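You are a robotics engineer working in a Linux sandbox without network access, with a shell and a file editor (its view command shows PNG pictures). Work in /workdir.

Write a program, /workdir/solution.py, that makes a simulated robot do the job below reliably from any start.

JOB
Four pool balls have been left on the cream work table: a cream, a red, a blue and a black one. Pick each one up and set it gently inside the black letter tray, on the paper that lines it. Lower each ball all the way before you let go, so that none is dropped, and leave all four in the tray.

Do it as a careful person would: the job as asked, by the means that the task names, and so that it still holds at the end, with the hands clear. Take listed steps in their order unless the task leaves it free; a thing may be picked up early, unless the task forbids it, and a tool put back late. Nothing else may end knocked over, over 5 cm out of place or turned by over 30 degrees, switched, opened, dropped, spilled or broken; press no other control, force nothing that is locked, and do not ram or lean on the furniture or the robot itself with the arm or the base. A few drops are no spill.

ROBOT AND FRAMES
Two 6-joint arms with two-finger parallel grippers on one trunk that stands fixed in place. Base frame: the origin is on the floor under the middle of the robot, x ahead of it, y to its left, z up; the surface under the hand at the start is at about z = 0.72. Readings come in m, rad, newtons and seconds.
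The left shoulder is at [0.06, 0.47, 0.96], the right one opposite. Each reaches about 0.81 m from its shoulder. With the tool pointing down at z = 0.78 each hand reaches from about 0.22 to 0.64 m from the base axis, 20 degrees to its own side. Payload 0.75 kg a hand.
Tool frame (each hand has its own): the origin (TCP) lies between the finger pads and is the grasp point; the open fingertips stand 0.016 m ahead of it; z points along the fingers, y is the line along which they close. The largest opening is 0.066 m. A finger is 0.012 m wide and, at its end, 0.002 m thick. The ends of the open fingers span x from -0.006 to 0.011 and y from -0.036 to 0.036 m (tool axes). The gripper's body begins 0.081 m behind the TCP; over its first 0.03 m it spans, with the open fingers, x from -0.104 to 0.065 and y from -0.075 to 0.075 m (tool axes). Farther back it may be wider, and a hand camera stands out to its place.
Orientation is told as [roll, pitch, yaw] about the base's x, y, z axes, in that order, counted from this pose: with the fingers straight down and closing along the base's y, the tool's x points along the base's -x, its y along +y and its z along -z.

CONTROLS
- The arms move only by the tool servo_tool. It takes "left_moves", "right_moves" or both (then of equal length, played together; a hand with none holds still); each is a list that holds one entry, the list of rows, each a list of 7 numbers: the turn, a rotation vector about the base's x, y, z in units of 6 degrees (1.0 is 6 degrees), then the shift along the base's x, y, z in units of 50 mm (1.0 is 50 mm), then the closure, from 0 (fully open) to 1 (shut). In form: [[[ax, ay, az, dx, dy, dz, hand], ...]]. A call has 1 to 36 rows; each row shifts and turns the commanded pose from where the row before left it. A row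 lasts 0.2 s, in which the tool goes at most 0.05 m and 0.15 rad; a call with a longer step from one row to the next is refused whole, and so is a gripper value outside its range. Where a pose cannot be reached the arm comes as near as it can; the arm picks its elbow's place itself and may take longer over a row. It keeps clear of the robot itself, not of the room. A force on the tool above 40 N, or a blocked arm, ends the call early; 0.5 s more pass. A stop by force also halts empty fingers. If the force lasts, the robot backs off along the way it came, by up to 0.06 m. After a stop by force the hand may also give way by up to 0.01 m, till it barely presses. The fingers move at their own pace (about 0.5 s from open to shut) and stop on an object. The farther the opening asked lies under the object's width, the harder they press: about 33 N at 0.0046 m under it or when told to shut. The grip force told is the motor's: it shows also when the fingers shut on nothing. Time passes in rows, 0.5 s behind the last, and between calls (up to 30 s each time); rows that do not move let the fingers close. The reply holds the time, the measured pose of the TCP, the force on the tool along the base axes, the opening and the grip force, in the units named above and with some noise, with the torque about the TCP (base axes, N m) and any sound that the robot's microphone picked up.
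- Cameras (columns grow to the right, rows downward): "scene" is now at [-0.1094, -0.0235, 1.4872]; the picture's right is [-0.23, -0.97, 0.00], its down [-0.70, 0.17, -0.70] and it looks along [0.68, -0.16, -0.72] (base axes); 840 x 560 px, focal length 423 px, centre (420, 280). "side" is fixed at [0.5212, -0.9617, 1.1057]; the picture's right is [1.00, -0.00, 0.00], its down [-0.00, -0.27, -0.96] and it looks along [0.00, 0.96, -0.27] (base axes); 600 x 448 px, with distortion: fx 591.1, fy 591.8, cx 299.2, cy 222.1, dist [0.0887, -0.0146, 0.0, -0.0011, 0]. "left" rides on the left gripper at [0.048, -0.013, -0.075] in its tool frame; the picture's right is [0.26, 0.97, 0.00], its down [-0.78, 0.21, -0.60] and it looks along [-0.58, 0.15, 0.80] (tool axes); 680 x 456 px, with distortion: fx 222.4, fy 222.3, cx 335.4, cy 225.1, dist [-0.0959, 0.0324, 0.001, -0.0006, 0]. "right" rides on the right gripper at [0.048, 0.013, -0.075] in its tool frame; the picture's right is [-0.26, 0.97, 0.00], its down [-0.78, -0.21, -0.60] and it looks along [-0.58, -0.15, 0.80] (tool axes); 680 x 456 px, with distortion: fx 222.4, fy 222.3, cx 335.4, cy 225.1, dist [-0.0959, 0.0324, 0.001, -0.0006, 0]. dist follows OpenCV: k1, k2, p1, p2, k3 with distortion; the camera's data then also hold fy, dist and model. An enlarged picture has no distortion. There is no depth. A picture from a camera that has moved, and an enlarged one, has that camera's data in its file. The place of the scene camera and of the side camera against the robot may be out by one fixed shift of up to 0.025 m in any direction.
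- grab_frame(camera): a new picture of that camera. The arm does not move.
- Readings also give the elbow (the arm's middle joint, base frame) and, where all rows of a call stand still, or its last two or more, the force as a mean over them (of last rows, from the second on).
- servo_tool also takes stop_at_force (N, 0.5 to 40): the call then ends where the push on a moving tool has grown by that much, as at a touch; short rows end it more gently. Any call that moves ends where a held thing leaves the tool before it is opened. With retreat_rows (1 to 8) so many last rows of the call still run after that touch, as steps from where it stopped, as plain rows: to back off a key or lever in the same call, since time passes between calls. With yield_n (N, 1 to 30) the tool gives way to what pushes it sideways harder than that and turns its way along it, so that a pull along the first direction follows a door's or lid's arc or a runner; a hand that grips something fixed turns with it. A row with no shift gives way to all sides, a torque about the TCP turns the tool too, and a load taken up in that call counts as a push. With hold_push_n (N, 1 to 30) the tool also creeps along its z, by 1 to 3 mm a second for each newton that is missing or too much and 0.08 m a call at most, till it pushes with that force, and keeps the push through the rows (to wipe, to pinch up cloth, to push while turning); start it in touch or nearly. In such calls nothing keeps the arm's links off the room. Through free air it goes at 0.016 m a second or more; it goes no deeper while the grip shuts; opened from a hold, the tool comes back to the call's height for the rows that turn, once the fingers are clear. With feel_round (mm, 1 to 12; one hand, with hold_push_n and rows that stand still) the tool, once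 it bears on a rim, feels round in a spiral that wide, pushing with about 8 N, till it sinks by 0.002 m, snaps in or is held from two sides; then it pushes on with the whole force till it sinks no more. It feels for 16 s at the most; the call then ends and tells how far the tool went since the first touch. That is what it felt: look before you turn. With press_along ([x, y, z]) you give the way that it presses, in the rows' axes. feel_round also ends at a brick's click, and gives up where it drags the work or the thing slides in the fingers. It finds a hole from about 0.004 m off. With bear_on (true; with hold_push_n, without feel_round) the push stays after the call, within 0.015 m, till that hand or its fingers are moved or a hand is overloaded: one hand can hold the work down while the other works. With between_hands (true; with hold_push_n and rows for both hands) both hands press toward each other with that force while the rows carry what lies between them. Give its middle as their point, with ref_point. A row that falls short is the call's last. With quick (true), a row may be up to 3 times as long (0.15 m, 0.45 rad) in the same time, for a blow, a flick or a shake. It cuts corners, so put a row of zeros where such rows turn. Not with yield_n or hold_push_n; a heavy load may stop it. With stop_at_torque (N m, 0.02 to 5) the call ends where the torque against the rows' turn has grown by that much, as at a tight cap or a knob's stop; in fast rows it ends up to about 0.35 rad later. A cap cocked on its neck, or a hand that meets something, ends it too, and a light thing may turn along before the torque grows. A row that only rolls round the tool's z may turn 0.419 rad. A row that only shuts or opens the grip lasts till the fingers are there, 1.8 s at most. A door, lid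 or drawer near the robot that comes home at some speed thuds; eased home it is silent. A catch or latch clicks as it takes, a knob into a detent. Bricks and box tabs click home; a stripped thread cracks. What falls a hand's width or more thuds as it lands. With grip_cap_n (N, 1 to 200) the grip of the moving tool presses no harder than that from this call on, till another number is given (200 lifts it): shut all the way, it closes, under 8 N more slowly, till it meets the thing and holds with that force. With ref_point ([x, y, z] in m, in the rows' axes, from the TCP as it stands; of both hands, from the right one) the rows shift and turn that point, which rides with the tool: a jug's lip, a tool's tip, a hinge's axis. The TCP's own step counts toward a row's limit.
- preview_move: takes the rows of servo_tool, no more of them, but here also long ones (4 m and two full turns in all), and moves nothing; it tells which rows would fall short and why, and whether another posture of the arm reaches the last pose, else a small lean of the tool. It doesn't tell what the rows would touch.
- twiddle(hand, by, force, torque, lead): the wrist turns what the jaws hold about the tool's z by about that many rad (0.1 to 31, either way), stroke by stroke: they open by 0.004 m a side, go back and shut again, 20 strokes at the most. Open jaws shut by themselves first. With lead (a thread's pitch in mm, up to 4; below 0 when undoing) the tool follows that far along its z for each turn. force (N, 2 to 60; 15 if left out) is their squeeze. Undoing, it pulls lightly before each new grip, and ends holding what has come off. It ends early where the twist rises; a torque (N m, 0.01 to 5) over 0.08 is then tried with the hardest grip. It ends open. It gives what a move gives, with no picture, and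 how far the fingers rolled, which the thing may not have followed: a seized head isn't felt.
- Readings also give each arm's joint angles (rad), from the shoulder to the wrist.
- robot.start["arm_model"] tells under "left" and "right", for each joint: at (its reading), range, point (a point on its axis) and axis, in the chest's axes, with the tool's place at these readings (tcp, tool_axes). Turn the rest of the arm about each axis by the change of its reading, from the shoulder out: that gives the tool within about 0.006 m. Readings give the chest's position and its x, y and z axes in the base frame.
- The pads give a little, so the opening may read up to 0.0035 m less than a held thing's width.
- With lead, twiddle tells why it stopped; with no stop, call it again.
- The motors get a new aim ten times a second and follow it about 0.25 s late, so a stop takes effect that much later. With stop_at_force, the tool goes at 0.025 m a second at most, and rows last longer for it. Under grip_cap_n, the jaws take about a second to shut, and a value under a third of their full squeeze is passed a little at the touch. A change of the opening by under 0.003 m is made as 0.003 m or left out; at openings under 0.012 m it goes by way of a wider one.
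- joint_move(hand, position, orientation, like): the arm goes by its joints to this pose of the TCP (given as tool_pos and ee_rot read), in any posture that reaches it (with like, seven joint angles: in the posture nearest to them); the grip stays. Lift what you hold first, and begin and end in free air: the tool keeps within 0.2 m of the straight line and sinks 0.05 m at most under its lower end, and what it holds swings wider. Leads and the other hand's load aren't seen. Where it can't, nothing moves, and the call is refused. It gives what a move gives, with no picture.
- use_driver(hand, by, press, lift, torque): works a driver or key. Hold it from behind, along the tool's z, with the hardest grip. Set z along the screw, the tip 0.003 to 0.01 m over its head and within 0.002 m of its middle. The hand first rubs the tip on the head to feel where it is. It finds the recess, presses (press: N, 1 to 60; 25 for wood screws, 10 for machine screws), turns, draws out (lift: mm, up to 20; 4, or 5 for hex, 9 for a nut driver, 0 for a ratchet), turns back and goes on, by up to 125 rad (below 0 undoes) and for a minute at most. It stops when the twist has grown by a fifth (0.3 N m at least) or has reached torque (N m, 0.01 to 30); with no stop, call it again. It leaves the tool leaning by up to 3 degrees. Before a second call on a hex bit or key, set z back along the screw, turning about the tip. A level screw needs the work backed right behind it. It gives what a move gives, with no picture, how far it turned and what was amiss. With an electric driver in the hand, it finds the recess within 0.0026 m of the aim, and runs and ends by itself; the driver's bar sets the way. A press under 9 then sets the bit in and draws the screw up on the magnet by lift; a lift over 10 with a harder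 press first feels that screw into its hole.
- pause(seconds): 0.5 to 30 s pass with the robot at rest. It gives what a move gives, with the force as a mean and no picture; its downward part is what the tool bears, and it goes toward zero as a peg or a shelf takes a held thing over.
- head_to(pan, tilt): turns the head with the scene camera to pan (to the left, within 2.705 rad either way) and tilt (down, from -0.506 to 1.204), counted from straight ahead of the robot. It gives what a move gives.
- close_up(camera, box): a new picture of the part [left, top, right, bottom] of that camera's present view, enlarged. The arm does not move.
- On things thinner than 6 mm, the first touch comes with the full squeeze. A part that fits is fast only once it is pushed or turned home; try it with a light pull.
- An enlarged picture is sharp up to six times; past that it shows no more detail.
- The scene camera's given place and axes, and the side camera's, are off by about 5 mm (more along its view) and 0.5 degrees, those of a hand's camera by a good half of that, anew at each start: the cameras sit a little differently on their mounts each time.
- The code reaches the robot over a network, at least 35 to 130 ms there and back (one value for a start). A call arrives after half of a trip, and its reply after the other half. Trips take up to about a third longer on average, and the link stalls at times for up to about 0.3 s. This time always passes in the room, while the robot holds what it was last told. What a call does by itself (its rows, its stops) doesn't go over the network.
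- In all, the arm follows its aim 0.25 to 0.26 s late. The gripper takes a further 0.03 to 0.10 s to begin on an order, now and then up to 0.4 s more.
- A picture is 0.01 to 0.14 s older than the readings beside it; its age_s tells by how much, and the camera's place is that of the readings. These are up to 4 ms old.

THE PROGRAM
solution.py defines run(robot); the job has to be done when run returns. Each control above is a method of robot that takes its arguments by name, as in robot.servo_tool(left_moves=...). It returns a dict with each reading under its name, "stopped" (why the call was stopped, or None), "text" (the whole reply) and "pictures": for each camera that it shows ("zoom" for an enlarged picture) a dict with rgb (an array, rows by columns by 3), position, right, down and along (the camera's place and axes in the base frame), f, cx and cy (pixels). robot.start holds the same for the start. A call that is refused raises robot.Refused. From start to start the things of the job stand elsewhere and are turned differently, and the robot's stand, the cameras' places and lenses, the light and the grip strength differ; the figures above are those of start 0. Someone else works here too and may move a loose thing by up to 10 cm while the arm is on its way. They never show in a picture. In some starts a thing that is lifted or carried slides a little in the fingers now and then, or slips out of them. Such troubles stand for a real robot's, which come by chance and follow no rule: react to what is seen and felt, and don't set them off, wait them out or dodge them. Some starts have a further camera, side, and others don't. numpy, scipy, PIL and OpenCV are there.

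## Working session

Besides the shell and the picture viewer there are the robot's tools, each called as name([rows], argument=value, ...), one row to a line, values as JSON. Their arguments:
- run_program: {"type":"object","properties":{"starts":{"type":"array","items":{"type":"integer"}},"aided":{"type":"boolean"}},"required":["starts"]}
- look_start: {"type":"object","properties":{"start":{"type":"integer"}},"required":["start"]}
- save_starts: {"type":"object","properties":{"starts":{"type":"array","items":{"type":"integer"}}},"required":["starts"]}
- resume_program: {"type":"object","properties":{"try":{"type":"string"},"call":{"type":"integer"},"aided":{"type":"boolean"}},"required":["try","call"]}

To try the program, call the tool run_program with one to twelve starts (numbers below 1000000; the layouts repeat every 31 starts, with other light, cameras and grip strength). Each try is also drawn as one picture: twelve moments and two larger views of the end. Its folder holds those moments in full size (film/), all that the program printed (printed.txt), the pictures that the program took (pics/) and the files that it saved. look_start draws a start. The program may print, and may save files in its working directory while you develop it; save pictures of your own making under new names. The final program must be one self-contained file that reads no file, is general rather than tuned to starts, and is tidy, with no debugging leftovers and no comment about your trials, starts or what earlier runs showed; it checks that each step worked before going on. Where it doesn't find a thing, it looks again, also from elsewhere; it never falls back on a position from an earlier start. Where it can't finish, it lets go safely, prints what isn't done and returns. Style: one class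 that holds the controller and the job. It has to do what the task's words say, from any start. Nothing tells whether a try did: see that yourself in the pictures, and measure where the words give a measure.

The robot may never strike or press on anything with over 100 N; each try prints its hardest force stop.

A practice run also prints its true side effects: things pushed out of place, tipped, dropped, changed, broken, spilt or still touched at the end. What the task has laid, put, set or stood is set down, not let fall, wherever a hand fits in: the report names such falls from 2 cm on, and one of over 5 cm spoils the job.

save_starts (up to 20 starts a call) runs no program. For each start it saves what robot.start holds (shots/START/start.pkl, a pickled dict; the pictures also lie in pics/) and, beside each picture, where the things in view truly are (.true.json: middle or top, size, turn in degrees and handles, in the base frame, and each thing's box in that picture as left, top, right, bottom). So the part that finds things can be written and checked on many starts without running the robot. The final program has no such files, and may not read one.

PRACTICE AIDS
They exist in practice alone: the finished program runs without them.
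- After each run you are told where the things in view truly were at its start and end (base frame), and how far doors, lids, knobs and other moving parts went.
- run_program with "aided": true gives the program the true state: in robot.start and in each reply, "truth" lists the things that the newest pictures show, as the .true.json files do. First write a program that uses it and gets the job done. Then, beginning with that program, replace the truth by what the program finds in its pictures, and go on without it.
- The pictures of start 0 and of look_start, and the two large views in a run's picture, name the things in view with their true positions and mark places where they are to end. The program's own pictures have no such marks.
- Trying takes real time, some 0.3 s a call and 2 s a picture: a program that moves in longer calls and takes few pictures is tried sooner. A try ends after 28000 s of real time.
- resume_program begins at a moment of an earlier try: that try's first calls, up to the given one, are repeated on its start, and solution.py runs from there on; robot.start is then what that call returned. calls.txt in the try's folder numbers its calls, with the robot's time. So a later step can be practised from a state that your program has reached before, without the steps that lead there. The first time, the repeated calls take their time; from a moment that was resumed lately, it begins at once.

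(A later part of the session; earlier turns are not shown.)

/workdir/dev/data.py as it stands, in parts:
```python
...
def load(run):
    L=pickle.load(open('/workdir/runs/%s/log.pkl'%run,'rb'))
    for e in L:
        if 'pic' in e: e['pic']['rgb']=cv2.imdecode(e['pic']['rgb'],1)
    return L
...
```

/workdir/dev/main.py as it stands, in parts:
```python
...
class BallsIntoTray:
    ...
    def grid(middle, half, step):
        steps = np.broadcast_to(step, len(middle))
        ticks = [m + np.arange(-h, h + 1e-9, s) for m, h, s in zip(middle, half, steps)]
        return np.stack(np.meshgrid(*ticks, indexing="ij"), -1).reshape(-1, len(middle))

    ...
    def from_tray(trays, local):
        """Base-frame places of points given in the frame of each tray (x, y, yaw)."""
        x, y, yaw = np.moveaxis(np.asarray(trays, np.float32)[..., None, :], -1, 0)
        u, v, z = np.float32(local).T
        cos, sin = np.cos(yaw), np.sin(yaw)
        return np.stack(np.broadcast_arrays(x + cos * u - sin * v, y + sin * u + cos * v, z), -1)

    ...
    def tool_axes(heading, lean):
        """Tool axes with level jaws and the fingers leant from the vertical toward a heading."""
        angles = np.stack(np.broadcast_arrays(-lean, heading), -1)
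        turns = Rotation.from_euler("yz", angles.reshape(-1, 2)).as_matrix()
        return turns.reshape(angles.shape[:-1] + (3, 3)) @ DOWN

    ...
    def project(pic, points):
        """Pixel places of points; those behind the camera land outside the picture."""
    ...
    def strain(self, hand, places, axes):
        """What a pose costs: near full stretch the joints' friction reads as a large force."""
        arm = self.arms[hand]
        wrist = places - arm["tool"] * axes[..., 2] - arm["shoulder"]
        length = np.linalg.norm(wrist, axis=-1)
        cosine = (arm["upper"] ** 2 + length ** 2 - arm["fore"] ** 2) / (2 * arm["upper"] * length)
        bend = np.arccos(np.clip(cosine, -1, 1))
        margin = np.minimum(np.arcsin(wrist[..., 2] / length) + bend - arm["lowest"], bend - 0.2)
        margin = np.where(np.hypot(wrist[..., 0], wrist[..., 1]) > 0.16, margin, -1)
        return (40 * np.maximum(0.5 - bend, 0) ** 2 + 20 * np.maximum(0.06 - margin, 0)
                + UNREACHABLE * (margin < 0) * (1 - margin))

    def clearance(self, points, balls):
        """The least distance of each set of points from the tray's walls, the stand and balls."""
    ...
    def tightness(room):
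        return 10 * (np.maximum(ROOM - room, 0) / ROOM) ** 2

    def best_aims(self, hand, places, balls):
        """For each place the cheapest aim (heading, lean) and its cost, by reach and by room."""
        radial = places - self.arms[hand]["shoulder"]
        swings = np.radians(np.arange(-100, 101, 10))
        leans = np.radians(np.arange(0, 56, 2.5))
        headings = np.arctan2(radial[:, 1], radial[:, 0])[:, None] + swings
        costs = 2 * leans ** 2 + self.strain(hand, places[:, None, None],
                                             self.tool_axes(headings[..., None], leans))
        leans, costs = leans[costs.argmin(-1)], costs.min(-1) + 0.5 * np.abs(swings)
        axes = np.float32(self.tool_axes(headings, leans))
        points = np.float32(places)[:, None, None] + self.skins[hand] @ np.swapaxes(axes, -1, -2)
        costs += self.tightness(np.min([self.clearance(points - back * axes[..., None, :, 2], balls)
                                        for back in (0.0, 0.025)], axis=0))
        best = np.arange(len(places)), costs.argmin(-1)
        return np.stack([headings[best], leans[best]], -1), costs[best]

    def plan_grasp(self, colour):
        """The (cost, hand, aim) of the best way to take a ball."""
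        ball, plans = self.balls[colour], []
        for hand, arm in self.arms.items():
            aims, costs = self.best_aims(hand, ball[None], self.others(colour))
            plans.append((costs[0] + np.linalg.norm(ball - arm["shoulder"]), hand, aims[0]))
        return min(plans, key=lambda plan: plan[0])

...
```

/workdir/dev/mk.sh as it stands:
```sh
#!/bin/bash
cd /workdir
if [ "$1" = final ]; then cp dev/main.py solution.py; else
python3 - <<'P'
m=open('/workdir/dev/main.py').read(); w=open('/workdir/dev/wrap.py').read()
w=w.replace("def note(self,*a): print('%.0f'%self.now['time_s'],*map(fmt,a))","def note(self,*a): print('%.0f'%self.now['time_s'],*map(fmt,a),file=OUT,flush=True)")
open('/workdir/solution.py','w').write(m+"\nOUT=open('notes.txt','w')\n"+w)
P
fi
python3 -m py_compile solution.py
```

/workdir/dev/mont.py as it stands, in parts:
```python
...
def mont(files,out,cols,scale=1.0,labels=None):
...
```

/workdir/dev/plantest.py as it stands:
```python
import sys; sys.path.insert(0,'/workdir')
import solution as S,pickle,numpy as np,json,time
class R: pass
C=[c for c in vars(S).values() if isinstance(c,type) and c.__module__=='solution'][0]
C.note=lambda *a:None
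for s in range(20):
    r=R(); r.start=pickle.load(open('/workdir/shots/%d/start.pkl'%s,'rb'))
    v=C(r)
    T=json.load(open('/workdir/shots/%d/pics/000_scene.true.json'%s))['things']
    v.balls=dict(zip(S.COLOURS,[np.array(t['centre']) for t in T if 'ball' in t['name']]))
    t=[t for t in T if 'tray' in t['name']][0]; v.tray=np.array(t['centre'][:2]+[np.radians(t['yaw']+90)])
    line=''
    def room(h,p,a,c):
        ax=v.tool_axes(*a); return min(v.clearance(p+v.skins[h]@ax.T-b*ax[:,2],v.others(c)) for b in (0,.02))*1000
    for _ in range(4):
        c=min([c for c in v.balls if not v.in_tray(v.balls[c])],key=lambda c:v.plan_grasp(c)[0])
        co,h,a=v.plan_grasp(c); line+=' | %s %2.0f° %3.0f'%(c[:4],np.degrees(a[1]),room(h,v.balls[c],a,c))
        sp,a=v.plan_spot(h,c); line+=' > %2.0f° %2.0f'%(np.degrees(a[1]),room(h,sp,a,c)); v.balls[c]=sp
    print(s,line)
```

```bash
cd /workdir; python3 - <<'E'
s=open('dev/main.py').read()
i=s.index('    def best_aims('); j=s.index('    def plan_grasp(')
s=s[:i]+'''    def best_aims(self, hand, places, balls):
        """For each place the cheapest aim (heading, lean) and its cost, by reach and by room."""
        swings, leans = np.radians(self.grid([0, 27.5], [100, 27.5], [10, 2.5])).T
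        aims, costs = [], []
        for place in places:
            headings = np.arctan2(*(place - self.arms[hand]["shoulder"])[1::-1]) + swings
            axes = self.tool_axes(headings, leans)
            cost = 2 * leans ** 2 + 0.5 * np.abs(swings) + self.strain(hand, place, axes)
            cheap = np.flatnonzero((cost < cost.min() + 8) & (leans < leans[cost.argmin()] + 0.2))
            axes = np.float32(axes[cheap])
            points = np.float32(place) + self.skins[hand] @ np.swapaxes(axes, 1, 2)
            room = np.minimum(self.clearance(points, balls),
                              self.clearance(points - 0.025 * axes[:, None, :, 2], balls))
            cost = cost[cheap] + self.tightness(room)
            aims.append((headings[cheap[cost.argmin()]], leans[cheap[cost.argmin()]]))
            costs.append(cost.min())
        return np.array(aims), np.array(costs)

'''+s[j:]
s=s.replace('40 * np.maximum(0.5 - bend, 0) ** 2','50 * np.maximum(0.45 - bend, 0) ** 2')
open('dev/main.py','w').write(s)
p=open('dev/plantest.py').read()
p=p.replace("    line=''\n","""    line=''
    def bend(h,p,a):
        arm=v.arms[h]; w=p-arm['tool']*v.tool_axes(*a)[:,2]-arm['shoulder']; L=np.linalg.norm(w)
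        return np.arccos(min((arm['upper']**2+L*L-arm['fore']**2)/(2*arm['upper']*L),1))
""").replace("' | %s %2.0f° %3.0f'%(c[:4],np.degrees(a[1]),room(h,v.balls[c],a,c))","' | %s %2.0f° %3.0f %.2f'%(c[:4],np.degrees(a[1]),room(h,v.balls[c],a,c),bend(h,v.balls[c],a))").replace("' > %2.0f° %2.0f'%(np.degrees(a[1]),room(h,sp,a,c))","' > %2.0f° %2.0f %.2f'%(np.degrees(a[1]),room(h,sp,a,c),bend(h,sp,a))")
open('dev/plantest.py','w').write(p)
E
dev/mk.sh; cd /tmp; time python3 /workdir/dev/plantest.py
```

```text
0  | blue  0°  31 0.86 > 25° 28 0.42 | crea  0°  66 0.75 > 32° 12 0.28 | blac  0°  97 0.54 >  0° 25 0.46 | red  2°  57 0.44 > 25° 18 0.33
1  | crea  0° 134 0.97 > 15° 24 0.41 | red  2°  25 0.51 >  0° 27 0.45 | blac  0°  23 0.66 > 20° 24 0.41 | blue  7°  24 0.84 >  0° 24 0.47
2  | blue  0°  57 0.91 > 20° 23 0.45 | red  0°  27 0.67 > 32° 29 0.42 | crea  0°  23 1.07 >  7° 24 0.44 | blac  5°  25 0.47 >  0° 23 0.46
3  | crea  0°  59 0.49 > 45°  9 0.30 | blue  5°  31 0.45 > 25° 20 0.33 | blac 35°  58 0.42 >  7° 25 0.43 | red 50°  80 0.39 > 25° 20 0.33
4  | blue  0°  89 1.06 > 22° 24 0.44 | blac  0° 148 0.76 >  0° 24 0.56 | crea  0°  57 0.66 > 38° 17 0.32 | red 40°  26 0.40 > 28° 18 0.32
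5  | crea  0°  39 0.77 > 38° 20 0.32 | blue  0°  74 0.76 > 15° 25 0.41 | blac  0° 194 0.56 >  0° 25 0.51 | red 15°  30 0.44 > 20° 23 0.42
6  | blue  0°  44 0.78 > 10° 25 0.44 | blac  0° 199 0.74 >  0° 27 0.59 | crea 10°  25 0.78 > 25° 23 0.40 | red 10°  24 0.52 >  0° 24 0.43
7  | crea  0°  50 0.70 > 12° 27 0.43 | blac  0° 123 0.58 > 18° 25 0.42 | blue  7°  25 0.94 >  0° 22 0.50 | red  5°  69 0.46 >  0° 23 0.51
8  | crea  0°  64 0.95 > 32° 26 0.40 | red  0°  84 0.72 >  7° 26 0.43 | blac  5°  24 0.47 > 30° 29 0.42 | blue  7°  24 0.81 >  2° 25 0.45
9  | blue  0° 141 0.90 > 20° 24 0.43 | crea  5°  25 0.68 > 10° 23 0.41 | blac  5° 150 0.46 >  5° 24 0.44 | red 12°  45 0.43 >  0° 24 0.61
10  | crea  0°  38 0.91 >  0° 24 0.47 | blue  0°  68 0.78 > 18° 25 0.41 | blac  2° 105 0.46 >  0° 23 0.46 | red 10°  25 0.80 >  0° 23 0.69
11  | crea  0°  25 0.72 > 20° 24 0.39 | blue  0°  59 0.64 > 25° 22 0.41 | blac  0° 188 0.61 >  0° 23 0.44 | red  0°  29 0.49 >  0° 25 0.44
12  | crea  0°  50 0.99 > 30° 28 0.42 | blue  0°  62 0.89 > 10° 28 0.44 | red  0°  35 0.76 >  5° 25 0.46 | blac  2°  25 0.65 >  5° 36 0.45
13  | blue  0°  33 0.85 > 20° 26 0.42 | crea  0°  58 0.80 > 15° 23 0.40 | blac  0° 123 0.71 >  0° 23 0.54 | red  7°  25 0.61 >  0° 24 0.44
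14  | blue  0°  58 0.64 > 12° 23 0.42 | crea  0°  37 0.59 > 20° 24 0.42 | red 10°  92 0.44 >  0° 23 0.46 | blac 42°  86 0.39 >  0° 26 0.50
15  | blac  0° 121 0.78 > 20° 24 0.35 | blue  2°  24 0.86 >  0° 25 0.49 | crea 10°  24 0.65 > 28° 22 0.35 | red 45°  37 0.38 > 20° 23 0.41
16  | crea  0°  48 1.02 > 12° 29 0.45 | red  0° 136 0.61 >  0° 23 0.64 | blue  5°  24 0.62 > 12° 24 0.42 | blac 35°  47 0.41 >  7° 31 0.46
17  | blue  0° 153 0.78 > 18° 25 0.40 | crea  0°  54 0.73 >  0° 24 0.51 | blac 25° 169 0.42 >  7° 25 0.46 | red 48°  28 0.37 >  0° 23 0.77
18  | blue  0°  62 0.92 > 25° 22 0.42 | crea  0°  81 0.77 > 25° 20 0.33 | blac  0° 121 0.58 >  5° 24 0.45 | red  5° 104 0.46 >  7° 26 0.43
19  | blue  0°  31 0.87 > 25° 24 0.42 | crea  0°  70 0.82 > 15° 24 0.42 | red  0° 127 0.53 >  0° 24 0.45 | blac  0°  84 0.46 >  0° 24 0.42
real	1m16.660s
user	1m16.724s
sys	0m0.124s
```

run_program(starts=[0,2,3,4,5,6,7,8,14,15,17,18])

```text
start 0: the program ran to its end; ended at 290 s after 296 calls; force stops 0; side effects: none; picture: runs/006_start0/film.png
truly, at the start (base frame, m): cue ball middle [0.398, 0.187, 0.749], turned 40.0 degrees; letter tray middle [0.561, -0.071, 0.752], turned 114.0 degrees; pool ball middle [0.533, 0.178, 0.749], turned -88.0 degrees; pool ball middle [0.417, -0.314, 0.749], turned 84.0 degrees; pool ball middle [0.572, -0.388, 0.749], turned 147.0 degrees; loose sheet middle [0.561, -0.071, 0.724], its own corners [[0.732, -0.113, 0.724], [0.645, 0.084, 0.724], [0.39, -0.029, 0.724], [0.477, -0.226, 0.724]], 100% lying open
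truly, at the end (base frame, m): cue ball middle [0.541, -0.017, 0.753], turned 16.0 degrees; letter tray middle [0.561, -0.071, 0.752], turned 114.0 degrees; pool ball middle [0.457, -0.054, 0.753], turned -121.0 degrees; pool ball middle [0.578, -0.114, 0.753], turned 78.0 degrees; pool ball middle [0.495, -0.151, 0.753], turned 165.0 degrees
truly, parts that move: ring lever turns from 0 (shut) to 40 (open) degrees: -0 at the start, -0 to -0 on the way, -0 at the end; binder back cover turns from 97 (shut) to 0 (open) degrees: 0 at the start, 0 to 0 on the way, 0 at the end; binder ring half turns from 0 (shut) to 20 (open) degrees: -0 at the start, -0 to -0 on the way, -0 at the end; binder ring half turns from 0 (shut) to 20 (open) degrees: -0 at the start, -0 to -0 on the way, -0 at the end; binder ring half turns from 0 (shut) to 20 (open) degrees: -0 at the start, -0 to -0 on the way, -0 at the end; binder front cover turns from 97 (shut) to 0 (open) degrees: 0 at the start, 0 to 0 on the way, 0 at the end
All four balls lie on the paper.

start 2: the program ran to its end; ended at 258 s after 264 calls; force stops 0; side effects: none; picture: runs/006_start2/film.png
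truly, at the start (base frame, m): cue ball middle [0.265, 0.278, 0.749], turned -152.0 degrees; letter tray middle [0.514, -0.016, 0.752], turned -17.0 degrees; pool ball middle [0.485, 0.267, 0.749], turned -140.0 degrees; pool ball middle [0.368, -0.274, 0.749], turned -102.0 degrees; pool ball middle [0.576, -0.276, 0.749], turned -38.0 degrees; loose sheet middle [0.514, -0.016, 0.724], its own corners [[0.369, -0.117, 0.724], [0.575, -0.181, 0.724], [0.659, 0.085, 0.724], [0.453, 0.149, 0.724]], 100% lying open
truly, at the end (base frame, m): cue ball middle [0.522, -0.002, 0.753], turned -162.0 degrees; letter tray middle [0.514, -0.016, 0.752], turned -17.0 degrees; pool ball middle [0.482, 0.092, 0.753], turned -126.0 degrees; pool ball middle [0.527, -0.117, 0.753], turned -86.0 degrees; pool ball middle [0.434, -0.068, 0.753], turned -102.0 degrees
truly, parts that move: ring lever turns from 0 (shut) to 40 (open) degrees: -0 at the start, -0 to -0 on the way, -0 at the end; binder back cover turns from 97 (shut) to 0 (open) degrees: 0 at the start, 0 to 0 on the way, 0 at the end; binder ring half turns from 0 (shut) to 20 (open) degrees: -0 at the start, -0 to -0 on the way, -0 at the end; binder ring half turns from 0 (shut) to 20 (open) degrees: -0 at the start, -0 to -0 on the way, -0 at the end; binder front cover turns from 97 (shut) to 0 (open) degrees: 0 at the start, 0 to 0 on the way, 0 at the end; binder ring half turns from 0 (shut) to 20 (open) degrees: -0 at the start, -0 to -0 on the way, -0 at the end
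All four balls lie on the paper.

start 3: the program ran to its end; ended at 318 s after 312 calls; force stops 0; side effects: none; picture: runs/006_start3/film.png
truly, at the start (base frame, m): cue ball middle [0.527, 0.213, 0.749], turned 88.0 degrees; letter tray middle [0.595, -0.066, 0.752], turned 75.0 degrees; pool ball middle [0.707, 0.185, 0.749], turned 145.0 degrees; pool ball middle [0.594, -0.294, 0.749], turned 162.0 degrees; pool ball middle [0.712, -0.342, 0.749], turned -168.0 degrees; loose sheet middle [0.595, -0.066, 0.724], its own corners [[0.702, -0.207, 0.724], [0.758, 0.002, 0.724], [0.488, 0.075, 0.724], [0.432, -0.134, 0.724]], 100% lying open
truly, at the end (base frame, m): cue ball middle [0.575, -0.022, 0.753], turned 67.0 degrees; letter tray middle [0.594, -0.065, 0.752], turned 75.0 degrees; pool ball middle [0.504, 0.005, 0.753], turned 149.0 degrees; pool ball middle [0.595, -0.126, 0.753], turned -145.0 degrees; pool ball middle [0.493, -0.089, 0.753], turned -98.0 degrees
truly, parts that move: ring lever turns from 0 (shut) to 40 (open) degrees: -0 at the start, -0 to -0 on the way, -0 at the end; binder back cover turns from 97 (shut) to 0 (open) degrees: 0 at the start, 0 to 0 on the way, 0 at the end; binder ring half turns from 0 (shut) to 20 (open) degrees: -0 at the start, -0 to -0 on the way, -0 at the end; binder ring half turns from 0 (shut) to 20 (open) degrees: -0 at the start, -0 to -0 on the way, -0 at the end; binder ring half turns from 0 (shut) to 20 (open) degrees: -0 at the start, -0 to -0 on the way, -0 at the end; binder front cover turns from 97 (shut) to 0 (open) degrees: 0 at the start, 0 to 0 on the way, 0 at the end
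All four balls lie on the paper.

start 4: the program ran to its end; ended at 299 s after 287 calls; force stops 0; side effects: none; picture: runs/006_start4/film.png
truly, at the start (base frame, m): cue ball middle [0.409, 0.146, 0.749], turned -162.0 degrees; letter tray middle [0.541, -0.073, 0.752], turned 102.0 degrees; pool ball middle [0.656, 0.143, 0.749], turned 159.0 degrees; pool ball middle [0.336, -0.388, 0.749], turned 73.0 degrees; pool ball middle [0.494, -0.438, 0.749], turned -177.0 degrees; loose sheet middle [0.541, -0.073, 0.724], its own corners [[0.7, -0.15, 0.724], [0.655, 0.061, 0.724], [0.382, 0.004, 0.724], [0.427, -0.207, 0.724]], 100% lying open
truly, at the end (base frame, m): cue ball middle [0.492, -0.07, 0.753], turned -166.0 degrees; letter tray middle [0.541, -0.073, 0.752], turned 102.0 degrees; pool ball middle [0.44, -0.007, 0.753], turned 109.0 degrees; pool ball middle [0.555, -0.11, 0.753], turned 95.0 degrees; pool ball middle [0.465, -0.167, 0.753], turned -84.0 degrees
truly, parts that move: ring lever turns from 0 (shut) to 40 (open) degrees: -0 at the start, -0 to -0 on the way, -0 at the end; binder back cover turns from 97 (shut) to 0 (open) degrees: 0 at the start, 0 to 0 on the way, 0 at the end; binder ring half turns from 0 (shut) to 20 (open) degrees: -0 at the start, -0 to -0 on the way, -0 at the end; binder ring half turns from 0 (shut) to 20 (open) degrees: -0 at the start, -0 to -0 on the way, -0 at the end; binder ring half turns from 0 (shut) to 20 (open) degrees: -0 at the start, -0 to -0 on the way, -0 at the end; binder front cover turns from 97 (shut) to 0 (open) degrees: 0 at the start, 0 to 0 on the way, 0 at the end
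All four balls lie on the paper.

start 5: the program ran to its end; ended at 516 s after 559 calls; force stops 0; side effects: none; picture: runs/006_start5/film.png
truly, at the start (base frame, m): cue ball middle [0.359, 0.162, 0.749], turned 68.0 degrees; letter tray middle [0.537, -0.05, 0.752], turned -88.0 degrees; pool ball middle [0.575, 0.164, 0.749], turned -100.0 degrees; pool ball middle [0.468, -0.321, 0.749], turned 3.0 degrees; pool ball middle [0.571, -0.442, 0.749], turned -154.0 degrees; loose sheet middle [0.537, -0.05, 0.724], its own corners [[0.394, 0.053, 0.724], [0.401, -0.163, 0.724], [0.68, -0.153, 0.724], [0.673, 0.062, 0.724]], 100% lying open
truly, at the end (base frame, m): cue ball middle [0.538, -0.026, 0.753], turned 63.0 degrees; letter tray middle [0.537, -0.05, 0.752], turned -88.0 degrees; pool ball middle [0.427, 0.016, 0.753], turned -160.0 degrees; pool ball middle [0.545, -0.111, 0.753], turned 69.0 degrees; pool ball middle [0.425, -0.089, 0.753], turned -111.0 degrees
truly, parts that move: ring lever turns from 0 (shut) to 40 (open) degrees: -0 at the start, -0 to -0 on the way, -0 at the end; binder back cover turns from 97 (shut) to 0 (open) degrees: 0 at the start, 0 to 0 on the way, 0 at the end; binder ring half turns from 0 (shut) to 20 (open) degrees: -0 at the start, -0 to -0 on the way, -0 at the end; binder ring half turns from 0 (shut) to 20 (open) degrees: -0 at the start, -0 to -0 on the way, -0 at the end; binder ring half turns from 0 (shut) to 20 (open) degrees: -0 at the start, -0 to -0 on the way, -0 at the end; binder front cover turns from 97 (shut) to 0 (open) degrees: 0 at the start, 0 to 0 on the way, 0 at the end
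A step failed: the tray has moved.
A step failed: the tray has moved.
A step failed: the tray has moved.
A step failed: the tray has moved.
A step failed: the black ball was not set down in the tray.
A step failed: the tray has moved.
A step failed: the tray has moved.
All four balls lie on the paper.

start 6: the program ran to its end; ended at 283 s after 278 calls; force stops 0; side effects: none; picture: runs/006_start6/film.png
truly, at the start (base frame, m): cue ball middle [0.391, 0.15, 0.749], turned 139.0 degrees; letter tray middle [0.46, -0.047, 0.752], turned 88.0 degrees; pool ball middle [0.508, 0.143, 0.749], turned 129.0 degrees; pool ball middle [0.464, -0.336, 0.749], turned 58.0 degrees; pool ball middle [0.504, -0.448, 0.749], turned -29.0 degrees; loose sheet middle [0.46, -0.047, 0.724], its own corners [[0.595, -0.16, 0.724], [0.604, 0.055, 0.724], [0.325, 0.066, 0.724], [0.316, -0.15, 0.724]], 100% lying open
truly, at the end (base frame, m): cue ball middle [0.479, -0.014, 0.753], turned 152.0 degrees; letter tray middle [0.46, -0.047, 0.752], turned 88.0 degrees; pool ball middle [0.371, 0.019, 0.753], turned 108.0 degrees; pool ball middle [0.501, -0.114, 0.753], turned 120.0 degrees; pool ball middle [0.385, -0.093, 0.753], turned 18.0 degrees
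truly, parts that move: binder ring half turns from 0 (shut) to 20 (open) degrees: -0 at the start, -0 to -0 on the way, -0 at the end; binder ring half turns from 0 (shut) to 20 (open) degrees: -0 at the start, -0 to -0 on the way, -0 at the end; ring lever turns from 0 (shut) to 40 (open) degrees: -0 at the start, -0 to -0 on the way, -0 at the end; binder back cover turns from 97 (shut) to 0 (open) degrees: 0 at the start, 0 to 0 on the way, 0 at the end; binder ring half turns from 0 (shut) to 20 (open) degrees: -0 at the start, -0 to -0 on the way, -0 at the end; binder front cover turns from 97 (shut) to 0 (open) degrees: 0 at the start, 0 to 0 on the way, 0 at the end
All four balls lie on the paper.

start 7: the program ran to its end; ended at 333 s after 331 calls; force stops 0; side effects: none; picture: runs/006_start7/film.png
truly, at the start (base frame, m): cue ball middle [0.479, 0.28, 0.749], turned 142.0 degrees; letter tray middle [0.467, 0.01, 0.752], turned -76.0 degrees; pool ball middle [0.594, 0.309, 0.749], turned 42.0 degrees; pool ball middle [0.34, -0.217, 0.749], turned -22.0 degrees; pool ball middle [0.536, -0.303, 0.749], turned 98.0 degrees; loose sheet middle [0.467, 0.01, 0.724], its own corners [[0.306, 0.082, 0.724], [0.357, -0.128, 0.724], [0.628, -0.062, 0.724], [0.577, 0.148, 0.724]], 100% lying open
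truly, at the end (base frame, m): cue ball middle [0.49, 0.078, 0.753], turned 92.0 degrees; letter tray middle [0.467, 0.01, 0.752], turned -76.0 degrees; pool ball middle [0.381, 0.045, 0.753], turned -4.0 degrees; pool ball middle [0.477, -0.021, 0.753], turned -29.0 degrees; pool ball middle [0.394, -0.054, 0.753], turned 130.0 degrees
truly, parts that move: ring lever turns from 0 (shut) to 40 (open) degrees: -0 at the start, -0 to -0 on the way, -0 at the end; binder ring half turns from 0 (shut) to 20 (open) degrees: -0 at the start, -0 to -0 on the way, -0 at the end; binder ring half turns from 0 (shut) to 20 (open) degrees: -0 at the start, -0 to -0 on the way, -0 at the end; binder front cover turns from 97 (shut) to 0 (open) degrees: 0 at the start, 0 to 0 on the way, 0 at the end
A step failed: the tray has moved.
All four balls lie on the paper.

start 8: the program ran to its end; ended at 282 s after 296 calls; force stops 0; side effects: none; picture: runs/006_start8/film.png
truly, at the start (base frame, m): cue ball middle [0.379, 0.343, 0.749], turned 87.0 degrees; letter tray middle [0.528, -0.011, 0.752], turned 1.0 degrees; pool ball middle [0.481, 0.311, 0.749], turned 110.0 degrees; pool ball middle [0.439, -0.255, 0.749], turned 155.0 degrees; pool ball middle [0.577, -0.269, 0.749], turned 20.0 degrees; loose sheet middle [0.528, -0.011, 0.724], its own corners [[0.423, -0.153, 0.724], [0.639, -0.148, 0.724], [0.633, 0.131, 0.724], [0.417, 0.126, 0.724]], 100% lying open
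truly, at the end (base frame, m): cue ball middle [0.569, 0.05, 0.753], turned 67.0 degrees; letter tray middle [0.528, -0.011, 0.752], turned 1.0 degrees; pool ball middle [0.46, 0.08, 0.753], turned 139.0 degrees; pool ball middle [0.47, -0.105, 0.753], turned 87.0 degrees; pool ball middle [0.573, -0.075, 0.753], turned 37.0 degrees
truly, parts that move: ring lever turns from 0 (shut) to 40 (open) degrees: -0 at the start, -0 to -0 on the way, -0 at the end; binder back cover turns from 97 (shut) to 0 (open) degrees: 0 at the start, 0 to 0 on the way, 0 at the end; binder ring half turns from 0 (shut) to 20 (open) degrees: -0 at the start, -0 to -0 on the way, -0 at the end; binder ring half turns from 0 (shut) to 20 (open) degrees: -0 at the start, -0 to -0 on the way, -0 at the end; binder ring half turns from 0 (shut) to 20 (open) degrees: -0 at the start, -0 to -0 on the way, -0 at the end; binder front cover turns from 97 (shut) to 0 (open) degrees: 0 at the start, 0 to 0 on the way, 0 at the end
All four balls lie on the paper.

start 14: the program ran to its end; ended at 268 s after 272 calls; force stops 0; side effects: none; picture: runs/006_start14/film.png
truly, at the start (base frame, m): cue ball middle [0.516, 0.263, 0.749], turned -95.0 degrees; letter tray middle [0.478, -0.012, 0.752], turned 80.0 degrees; pool ball middle [0.6, 0.253, 0.749], turned 117.0 degrees; pool ball middle [0.502, -0.271, 0.749], turned -64.0 degrees; pool ball middle [0.731, -0.308, 0.749], turned 154.0 degrees; loose sheet middle [0.478, -0.012, 0.724], its own corners [[0.597, -0.142, 0.724], [0.634, 0.071, 0.724], [0.359, 0.118, 0.724], [0.322, -0.095, 0.724]], 100% lying open
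truly, at the end (base frame, m): cue ball middle [0.485, 0.018, 0.753], turned -120.0 degrees; letter tray middle [0.478, -0.012, 0.752], turned 80.0 degrees; pool ball middle [0.399, 0.051, 0.753], turned 86.0 degrees; pool ball middle [0.492, -0.075, 0.753], turned -14.0 degrees; pool ball middle [0.399, -0.064, 0.753], turned -169.0 degrees
truly, parts that move: ring lever turns from 0 (shut) to 40 (open) degrees: -0 at the start, -0 to -0 on the way, -0 at the end; binder front cover turns from 97 (shut) to 0 (open) degrees: 0 at the start, 0 to 0 on the way, 0 at the end; binder ring half turns from 0 (shut) to 20 (open) degrees: -0 at the start, -0 to -0 on the way, -0 at the end; binder ring half turns from 0 (shut) to 20 (open) degrees: -0 at the start, -0 to -0 on the way, -0 at the end; binder ring half turns from 0 (shut) to 20 (open) degrees: -0 at the start, -0 to -0 on the way, -0 at the end; binder back cover turns from 97 (shut) to 0 (open) degrees: 0 at the start, 0 to 0 on the way, 0 at the end
All four balls lie on the paper.

start 15: the program ran to its end; ended at 260 s after 274 calls; force stops 0; side effects: none; picture: runs/006_start15/film.png
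truly, at the start (base frame, m): cue ball middle [0.446, 0.141, 0.749], turned 102.0 degrees; letter tray middle [0.536, -0.045, 0.752], turned 87.0 degrees; pool ball middle [0.687, 0.16, 0.749], turned 44.0 degrees; pool ball middle [0.38, -0.236, 0.749], turned 91.0 degrees; pool ball middle [0.482, -0.419, 0.749], turned 155.0 degrees; loose sheet middle [0.536, -0.045, 0.724], its own corners [[0.67, -0.16, 0.724], [0.681, 0.055, 0.724], [0.402, 0.07, 0.724], [0.391, -0.146, 0.724]], 100% lying open
truly, at the end (base frame, m): cue ball middle [0.508, -0.011, 0.753], turned 125.0 degrees; letter tray middle [0.536, -0.045, 0.752], turned 87.0 degrees; pool ball middle [0.424, 0.009, 0.753], turned 69.0 degrees; pool ball middle [0.442, -0.104, 0.753], turned 118.0 degrees; pool ball middle [0.545, -0.104, 0.753], turned -128.0 degrees
truly, parts that move: ring lever turns from 0 (shut) to 40 (open) degrees: -0 at the start, -0 to -0 on the way, -0 at the end; binder back cover turns from 97 (shut) to 0 (open) degrees: 0 at the start, 0 to 0 on the way, 0 at the end; binder ring half turns from 0 (shut) to 20 (open) degrees: -0 at the start, -0 to -0 on the way, -0 at the end; binder ring half turns from 0 (shut) to 20 (open) degrees: -0 at the start, -0 to -0 on the way, -0 at the end; binder ring half turns from 0 (shut) to 20 (open) degrees: -0 at the start, -0 to -0 on the way, -0 at the end
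All four balls lie on the paper.

start 17: the program ran to its end; ended at 277 s after 281 calls; force stops 0; side effects: none; picture: runs/006_start17/film.png
truly, at the start (base frame, m): cue ball middle [0.482, 0.317, 0.749], turned -131.0 degrees; letter tray middle [0.416, 0.079, 0.752], turned 81.0 degrees; pool ball middle [0.708, 0.216, 0.749], turned -148.0 degrees; pool ball middle [0.441, -0.279, 0.749], turned 37.0 degrees; pool ball middle [0.672, -0.296, 0.749], turned 124.0 degrees; loose sheet middle [0.416, 0.079, 0.724], its own corners [[0.537, -0.049, 0.724], [0.57, 0.164, 0.724], [0.295, 0.207, 0.724], [0.262, -0.006, 0.724]], 100% lying open
truly, at the end (base frame, m): cue ball middle [0.448, 0.121, 0.753], turned -163.0 degrees; letter tray middle [0.416, 0.079, 0.752], turned 81.0 degrees; pool ball middle [0.33, 0.14, 0.753], turned -151.0 degrees; pool ball middle [0.419, 0.022, 0.753], turned 94.0 degrees; pool ball middle [0.318, 0.038, 0.753], turned -169.0 degrees
truly, parts that move: ring lever turns from 0 (shut) to 40 (open) degrees: -0 at the start, -0 to -0 on the way, -0 at the end; binder front cover turns from 97 (shut) to 0 (open) degrees: 0 at the start, 0 to 0 on the way, 0 at the end; binder ring half turns from 0 (shut) to 20 (open) degrees: -0 at the start, -0 to -0 on the way, -0 at the end; binder ring half turns from 0 (shut) to 20 (open) degrees: -0 at the start, -0 to -0 on the way, -0 at the end; binder back cover turns from 97 (shut) to 0 (open) degrees: 0 at the start, 0 to 0 on the way, 0 at the end
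All four balls lie on the paper.

start 18: the program ran to its end; ended at 304 s after 280 calls; force stops 0; side effects: none; picture: runs/006_start18/film.png
truly, at the start (base frame, m): cue ball middle [0.458, 0.308, 0.749], turned 91.0 degrees; letter tray middle [0.535, -0.002, 0.752], turned -83.0 degrees; pool ball middle [0.594, 0.304, 0.749], turned -53.0 degrees; pool ball middle [0.341, -0.244, 0.749], turned -163.0 degrees; pool ball middle [0.542, -0.322, 0.749], turned -15.0 degrees; loose sheet middle [0.535, -0.002, 0.724], its own corners [[0.383, 0.087, 0.724], [0.411, -0.127, 0.724], [0.687, -0.091, 0.724], [0.659, 0.123, 0.724]], 100% lying open
truly, at the end (base frame, m): cue ball middle [0.523, 0.058, 0.753], turned 30.0 degrees; letter tray middle [0.535, -0.002, 0.752], turned -83.0 degrees; pool ball middle [0.429, 0.031, 0.753], turned -26.0 degrees; pool ball middle [0.523, -0.035, 0.753], turned -157.0 degrees; pool ball middle [0.455, -0.073, 0.753], turned 33.0 degrees
truly, parts that move: ring lever turns from 0 (shut) to 40 (open) degrees: -0 at the start, -0 to -0 on the way, -0 at the end; binder back cover turns from 97 (shut) to 0 (open) degrees: 0 at the start, 0 to 0 on the way, 0 at the end; binder ring half turns from 0 (shut) to 20 (open) degrees: -0 at the start, -0 to -0 on the way, -0 at the end; binder front cover turns from 97 (shut) to 0 (open) degrees: 0 at the start, 0 to 0 on the way, 0 at the end; binder ring half turns from 0 (shut) to 20 (open) degrees: -0 at the start, -0 to -0 on the way, -0 at the end; binder ring half turns from 0 (shut) to 20 (open) degrees: -0 at the start, -0 to -0 on the way, -0 at the end
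A step failed: the tray has moved.
All four balls lie on the paper.
```

```bash
cd /workdir; for s in 5 7 18; do echo == $s; grep -E "survey|FAILED|SPOT|PICK" runs/006_start$s/notes.txt | sed -E 's/\[(cream|red|blue|black) \[([^]]*)\] [0-9.]+ [0-9.]+\]/\1(\2)/g' | grep -B3 -A0 FAILED | cut -c1-170; done; cat > /tmp/f.py <<'E'
import pickle,numpy as np,glob,sys,collections
rows=[]
for d in sorted(glob.glob('/workdir/runs/%s_start*'%sys.argv[1])):
    try: L=pickle.load(open(d+'/flog.pkl','rb'))
    except Exception as e: print(d,e); continue
    for t,h,F,q,pose,cmd,w,f1,f2 in L: rows.append((d.split('start')[1],t,h,np.linalg.norm(F),q[3],f1,f2,w,F))
import matplotlib; matplotlib.use('Agg')
import matplotlib.pyplot as P
P.figure(figsize=(9,5))
for f,c in (('creep','r'),('close_in','b'),('touch_down','g')):
    r=[x for x in rows if f in(x[5],x[6])]; P.plot([x[4]/2 for x in r],[x[3] for x in r],c+'.',ms=3,label=f)
r=[x for x in rows if x[5]=='travel']; P.plot([x[4]/2 for x in r],[x[3] for x in r],'k.',ms=3)
P.legend(); P.grid(); P.savefig('/tmp/f.png',dpi=90)
for x in sorted(rows,key=lambda x:-x[3])[:12]: print(x[:4],round(x[4]/2,2),x[5:8],x[8])
E
python3 /tmp/f.py 006
```

```text
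== 5
179 SPOT black [443.9 -91.8 753.6] [44.6 0.00] room 24.1
187 survey [541.0 -49.0 1.72] 0.75  cream(538.8 -24.6) red(577.3 167.7) blue?
200 survey [520.0 -47.0 -2.8] 0.83  cream? red(576.7 167.5) blue?
200 FAILED place the tray has moved
--
214 SPOT black [449.1 -97.1 753.6] [43.8 0.00] room 23.6
216 survey [540.0 -50.0 1.38] 0.76  cream(539.0 -24.5) red(576.8 167.2) blue?
230 survey [521.0 -47.0 -2.8] 0.80  cream? red(577.0 167.6) blue?
230 FAILED place the tray has moved
--
244 SPOT black [450.1 -97.1 753.6] [43.7 0.00] room 23.6
246 survey [540.0 -50.0 1.38] 0.76  cream(539.3 -24.7) red(576.8 167.3) blue?
261 survey [521.0 -48.0 -2.8] 0.80  cream? red(576.8 167.3) blue?
261 FAILED place the tray has moved
--
275 SPOT black [450.1 -97.1 753.6] [43.7 0.00] room 23.6
277 survey [540.0 -50.0 1.38] 0.76  cream(539.6 -25.0) red(576.7 167.2) blue?
291 survey [520.0 -47.0 -2.8] 0.79  cream? red(576.8 167.7) blue?
291 FAILED place the tray has moved
328 FAILED move_ball the black ball was not set down in the tray
--
372 SPOT red [448.5 12.1 753.6] [-89.7 17.5] room 20.7
378 survey [532.0 -49.0 2.4] 0.72  cream(540.8 -23.8) blue(549.6 -111.8) black(572.2 -443.2)
393 survey [522.0 -47.0 -1.03] 0.74  cream? blue(549.2 -110.5) black(572.3 -443.2)
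393 FAILED place the tray has moved
--
472 survey [534.0 -48.0 -1.38] 0.70  cream(538.5 -23.3) red(428.3 18.6) blue(546.9 -110.6)
472 SPOT black [442.9 -90.8 753.6] [44.7 0.00] room 24.1
479 survey [519.0 -47.0 -2.8] 0.70  cream(538.7 -24.5) red(428.5 18.7) blue?
479 FAILED place the tray has moved
== 7
254 SPOT red [378.3 52.4 753.6] [-62.7 0.00] room 29.3
261 survey [476.0 14.0 13.5] 0.82  cream? blue(476.8 -20.7) black(388.9 -52.2)
277 survey [429.0 3.0 13.5] 0.76  cream? blue? black(388.8 -52.3)
277 FAILED place the tray has moved
== 18
109 survey [538.0 0.00 7.3] 0.84  red? blue(526.0 -31.9) black(544.3 -321.9)
109 SPOT cream [545.3 61.4 753.6] [-80.1 25.0] room 19.6
116 survey [523.0 -2.00 7.3] 0.83  red(595.9 306.8) blue(525.1 -31.8) black(544.3 -321.9)
116 FAILED place the tray has movedTraceback (most recent call last):
  File "/tmp/f.py", line 7, in <module>
    import matplotlib; matplotlib.use('Agg')
    ^^^^^^^^^^^^^^^^^
ModuleNotFoundError: No module named 'matplotlib'
```

```bash
cd /workdir; python3 - <<'E'
s=open('/tmp/f.py').read()
i=s.index('import matplotlib'); j=s.index('for x in sorted(rows')
s=s[:i]+'''for f in ('creep','close_in','touch_down','travel'):
    r=np.array([(x[4]/2,x[3]) for x in rows if (f in(x[5],x[6]) if f!='travel' else x[5]==f)])
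    print(f,' '.join('%.2f:%d/%.0f/%.0f'%(a,m.sum(),np.median(r[m,1]),r[m,1].max()) for a,b in zip([.2,.25,.3,.35,.4,.45,.5,.6,.8],[.25,.3,.35,.4,.45,.5,.6,.8,2]) for m in [(r[:,0]>=a)&(r[:,0]<b)] if m.any()))
'''+s[j:]
open('/tmp/f.py','w').write(s)
E
python3 /tmp/f.py 006; cat dev/mont.py; cat dev/data.py; cat > /tmp/v.py <<'E'
import sys,pickle,numpy as np,cv2
sys.path.insert(0,'/workdir/dev')
import main as M
from mont import mont
def pics(run,kind):
    for e in pickle.load(open('/workdir/runs/%s/log.pkl'%run,'rb')):
        if e['kind']==kind:
            p=dict(e['pic']); p['rgb']=cv2.imdecode(p['rgb'],1); p['mask']=cv2.imdecode(p['mask'],0)/255.; e['pic']=p; yield e
def draw(e,tray=None):
    p=e['pic']; im=p['rgb'].copy(); C=M.BallsIntoTray
    im=np.clip(im*1.3,0,255).astype(np.uint8)
    cs,_=cv2.findContours((p['mask']<.5).astype(np.uint8),cv2.RETR_LIST,cv2.CHAIN_APPROX_NONE); cv2.drawContours(im,cs,-1,(255,0,255),1)
    tray=e['tray'] if tray is None else tray
    for h,z in ((M.TRAY_HALF,M.RIM_Z),(M.PAPER_HALF,M.PAPER_Z)):
        q=C.project(p,C.from_tray(tray,[(a*h[0],b*h[1],z) for a,b in((1,1),(1,-1),(-1,-1),(-1,1))]))
        cv2.polylines(im,[np.int32(q*16)],True,(0,255,0),1,cv2.LINE_AA,4)
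    c=C.project(p,np.append(tray[:2],.74)).astype(int)
    return cv2.resize(cv2.getRectSubPix(im,(300,260),tuple(map(float,c))),None,fx=1.4,fy=1.4)
if __name__=='__main__':
    ims=[];lab=[]
    for a in sys.argv[1:]:
        run,ts=a.split(':'); 
        E=list(pics(run,'survey'))
        for t in ts.split(','):
            e=min(E,key=lambda e:abs(e['t']-float(t))); ims.append(draw(e)); lab.append(run[4:]+' '+t)
    mont(ims,'/tmp/m.png',3,1,lab); print(E[0]['pic']['rgb'].shape)
E
python3 /tmp/v.py 006_start5:187,200,393,479 006_start7:277 006_start18:116
```

```text
creep 0.30:15/19/36 0.35:42/17/36 0.40:83/16/34 0.45:170/18/35 0.50:540/12/35 0.60:272/12/27 0.80:265/12/21
close_in 0.45:9/25/29 0.50:62/19/27 0.60:81/9/25 0.80:142/7/17
touch_down 0.30:24/23/31 0.35:56/23/31 0.40:91/18/31 0.45:76/9/26 0.50:498/10/27 0.60:123/9/22 0.80:15/10/12
travel 0.30:2/19/31 0.35:8/17/31 0.40:17/23/33 0.45:24/23/30 0.50:119/19/30 0.60:44/17/25 0.80:124/11/18
('3', 85.8, 'left', np.float64(36.402335089936194)) 0.4 ('nudge', 'creep', 0.0657) [ 24.2 -24.5 -11.8]
('0', 138.5, 'left', np.float64(35.658659537341)) 0.35 ('nudge', 'creep', 0.0655) [ 25.7 -23.1  -8.8]
('3', 192.2, 'right', np.float64(34.84221577339765)) 0.49 ('nudge', 'creep', 0.0536) [ 32.3   6.2 -11.5]
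('15', 216.5, 'left', np.float64(34.747805686114916)) 0.5 ('nudge', 'creep', 0.0555) [ 28.4 -14.6 -13.7]
('18', 140.9, 'left', np.float64(34.53664720264548)) 0.45 ('nudge', 'creep', 0.0661) [ 27.3 -19.   -9.3]
('5', 73.0, 'left', np.float64(34.275063821968295)) 0.37 ('nudge', 'creep', 0.0661) [ 23.7 -23.5  -7.8]
('3', 158.1, 'right', np.float64(34.23565392978495)) 0.42 ('nudge', 'creep', 0.066) [29.4 15.4 -8.4]
('15', 61.3, 'right', np.float64(34.116711447617575)) 0.45 ('nudge', 'creep', 0.066) [27.9 17.7 -8.5]
('15', 218.8, 'left', np.float64(33.6853083702673)) 0.51 ('nudge', 'creep', 0.0555) [ 27.  -15.3 -13.1]
('0', 132.6, 'left', np.float64(33.65115154047481)) 0.34 ('nudge', 'creep', 0.0655) [ 24.4 -21.   -9.8]
('3', 306.2, 'left', np.float64(33.62885665615172)) 0.41 ('nudge', 'creep', 0.066) [ 20.4 -24.5 -10.7]
('14', 221.6, 'right', np.float64(33.617554937859474)) 0.48 ('nudge', 'creep', 0.0525) [ 30.3   5.7 -13.4]
import sys,cv2,numpy as np
def mont(files,out,cols,scale=1.0,labels=None):
    ims=[]
    for i,f in enumerate(files):
        im=cv2.imread(f) if isinstance(f,str) else f.copy()
        im=cv2.resize(im,None,fx=scale,fy=scale,interpolation=cv2.INTER_AREA)
        if labels: cv2.putText(im,str(labels[i]),(4,16),0,0.55,(0,255,255),1)
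        ims.append(im)
    h=max(i.shape[0] for i in ims);w=max(i.shape[1] for i in ims)
    rows=(len(ims)+cols-1)//cols
    M=np.zeros((h*rows,w*cols,3),np.uint8)
    for k,i in enumerate(ims): M[k//cols*h:k//cols*h+i.shape[0],k%cols*w:k%cols*w+i.shape[1]]=i
    cv2.imwrite(out,M)
import pickle,cv2,glob,numpy as np
def load(run):
    L=pickle.load(open('/workdir/runs/%s/log.pkl'%run,'rb'))
    for e in L:
        if 'pic' in e: e['pic']['rgb']=cv2.imdecode(e['pic']['rgb'],1)
    return L
ST=[0,2,3,5,6,9,12,14,15,16,17,19]
(560, 840, 3)
```

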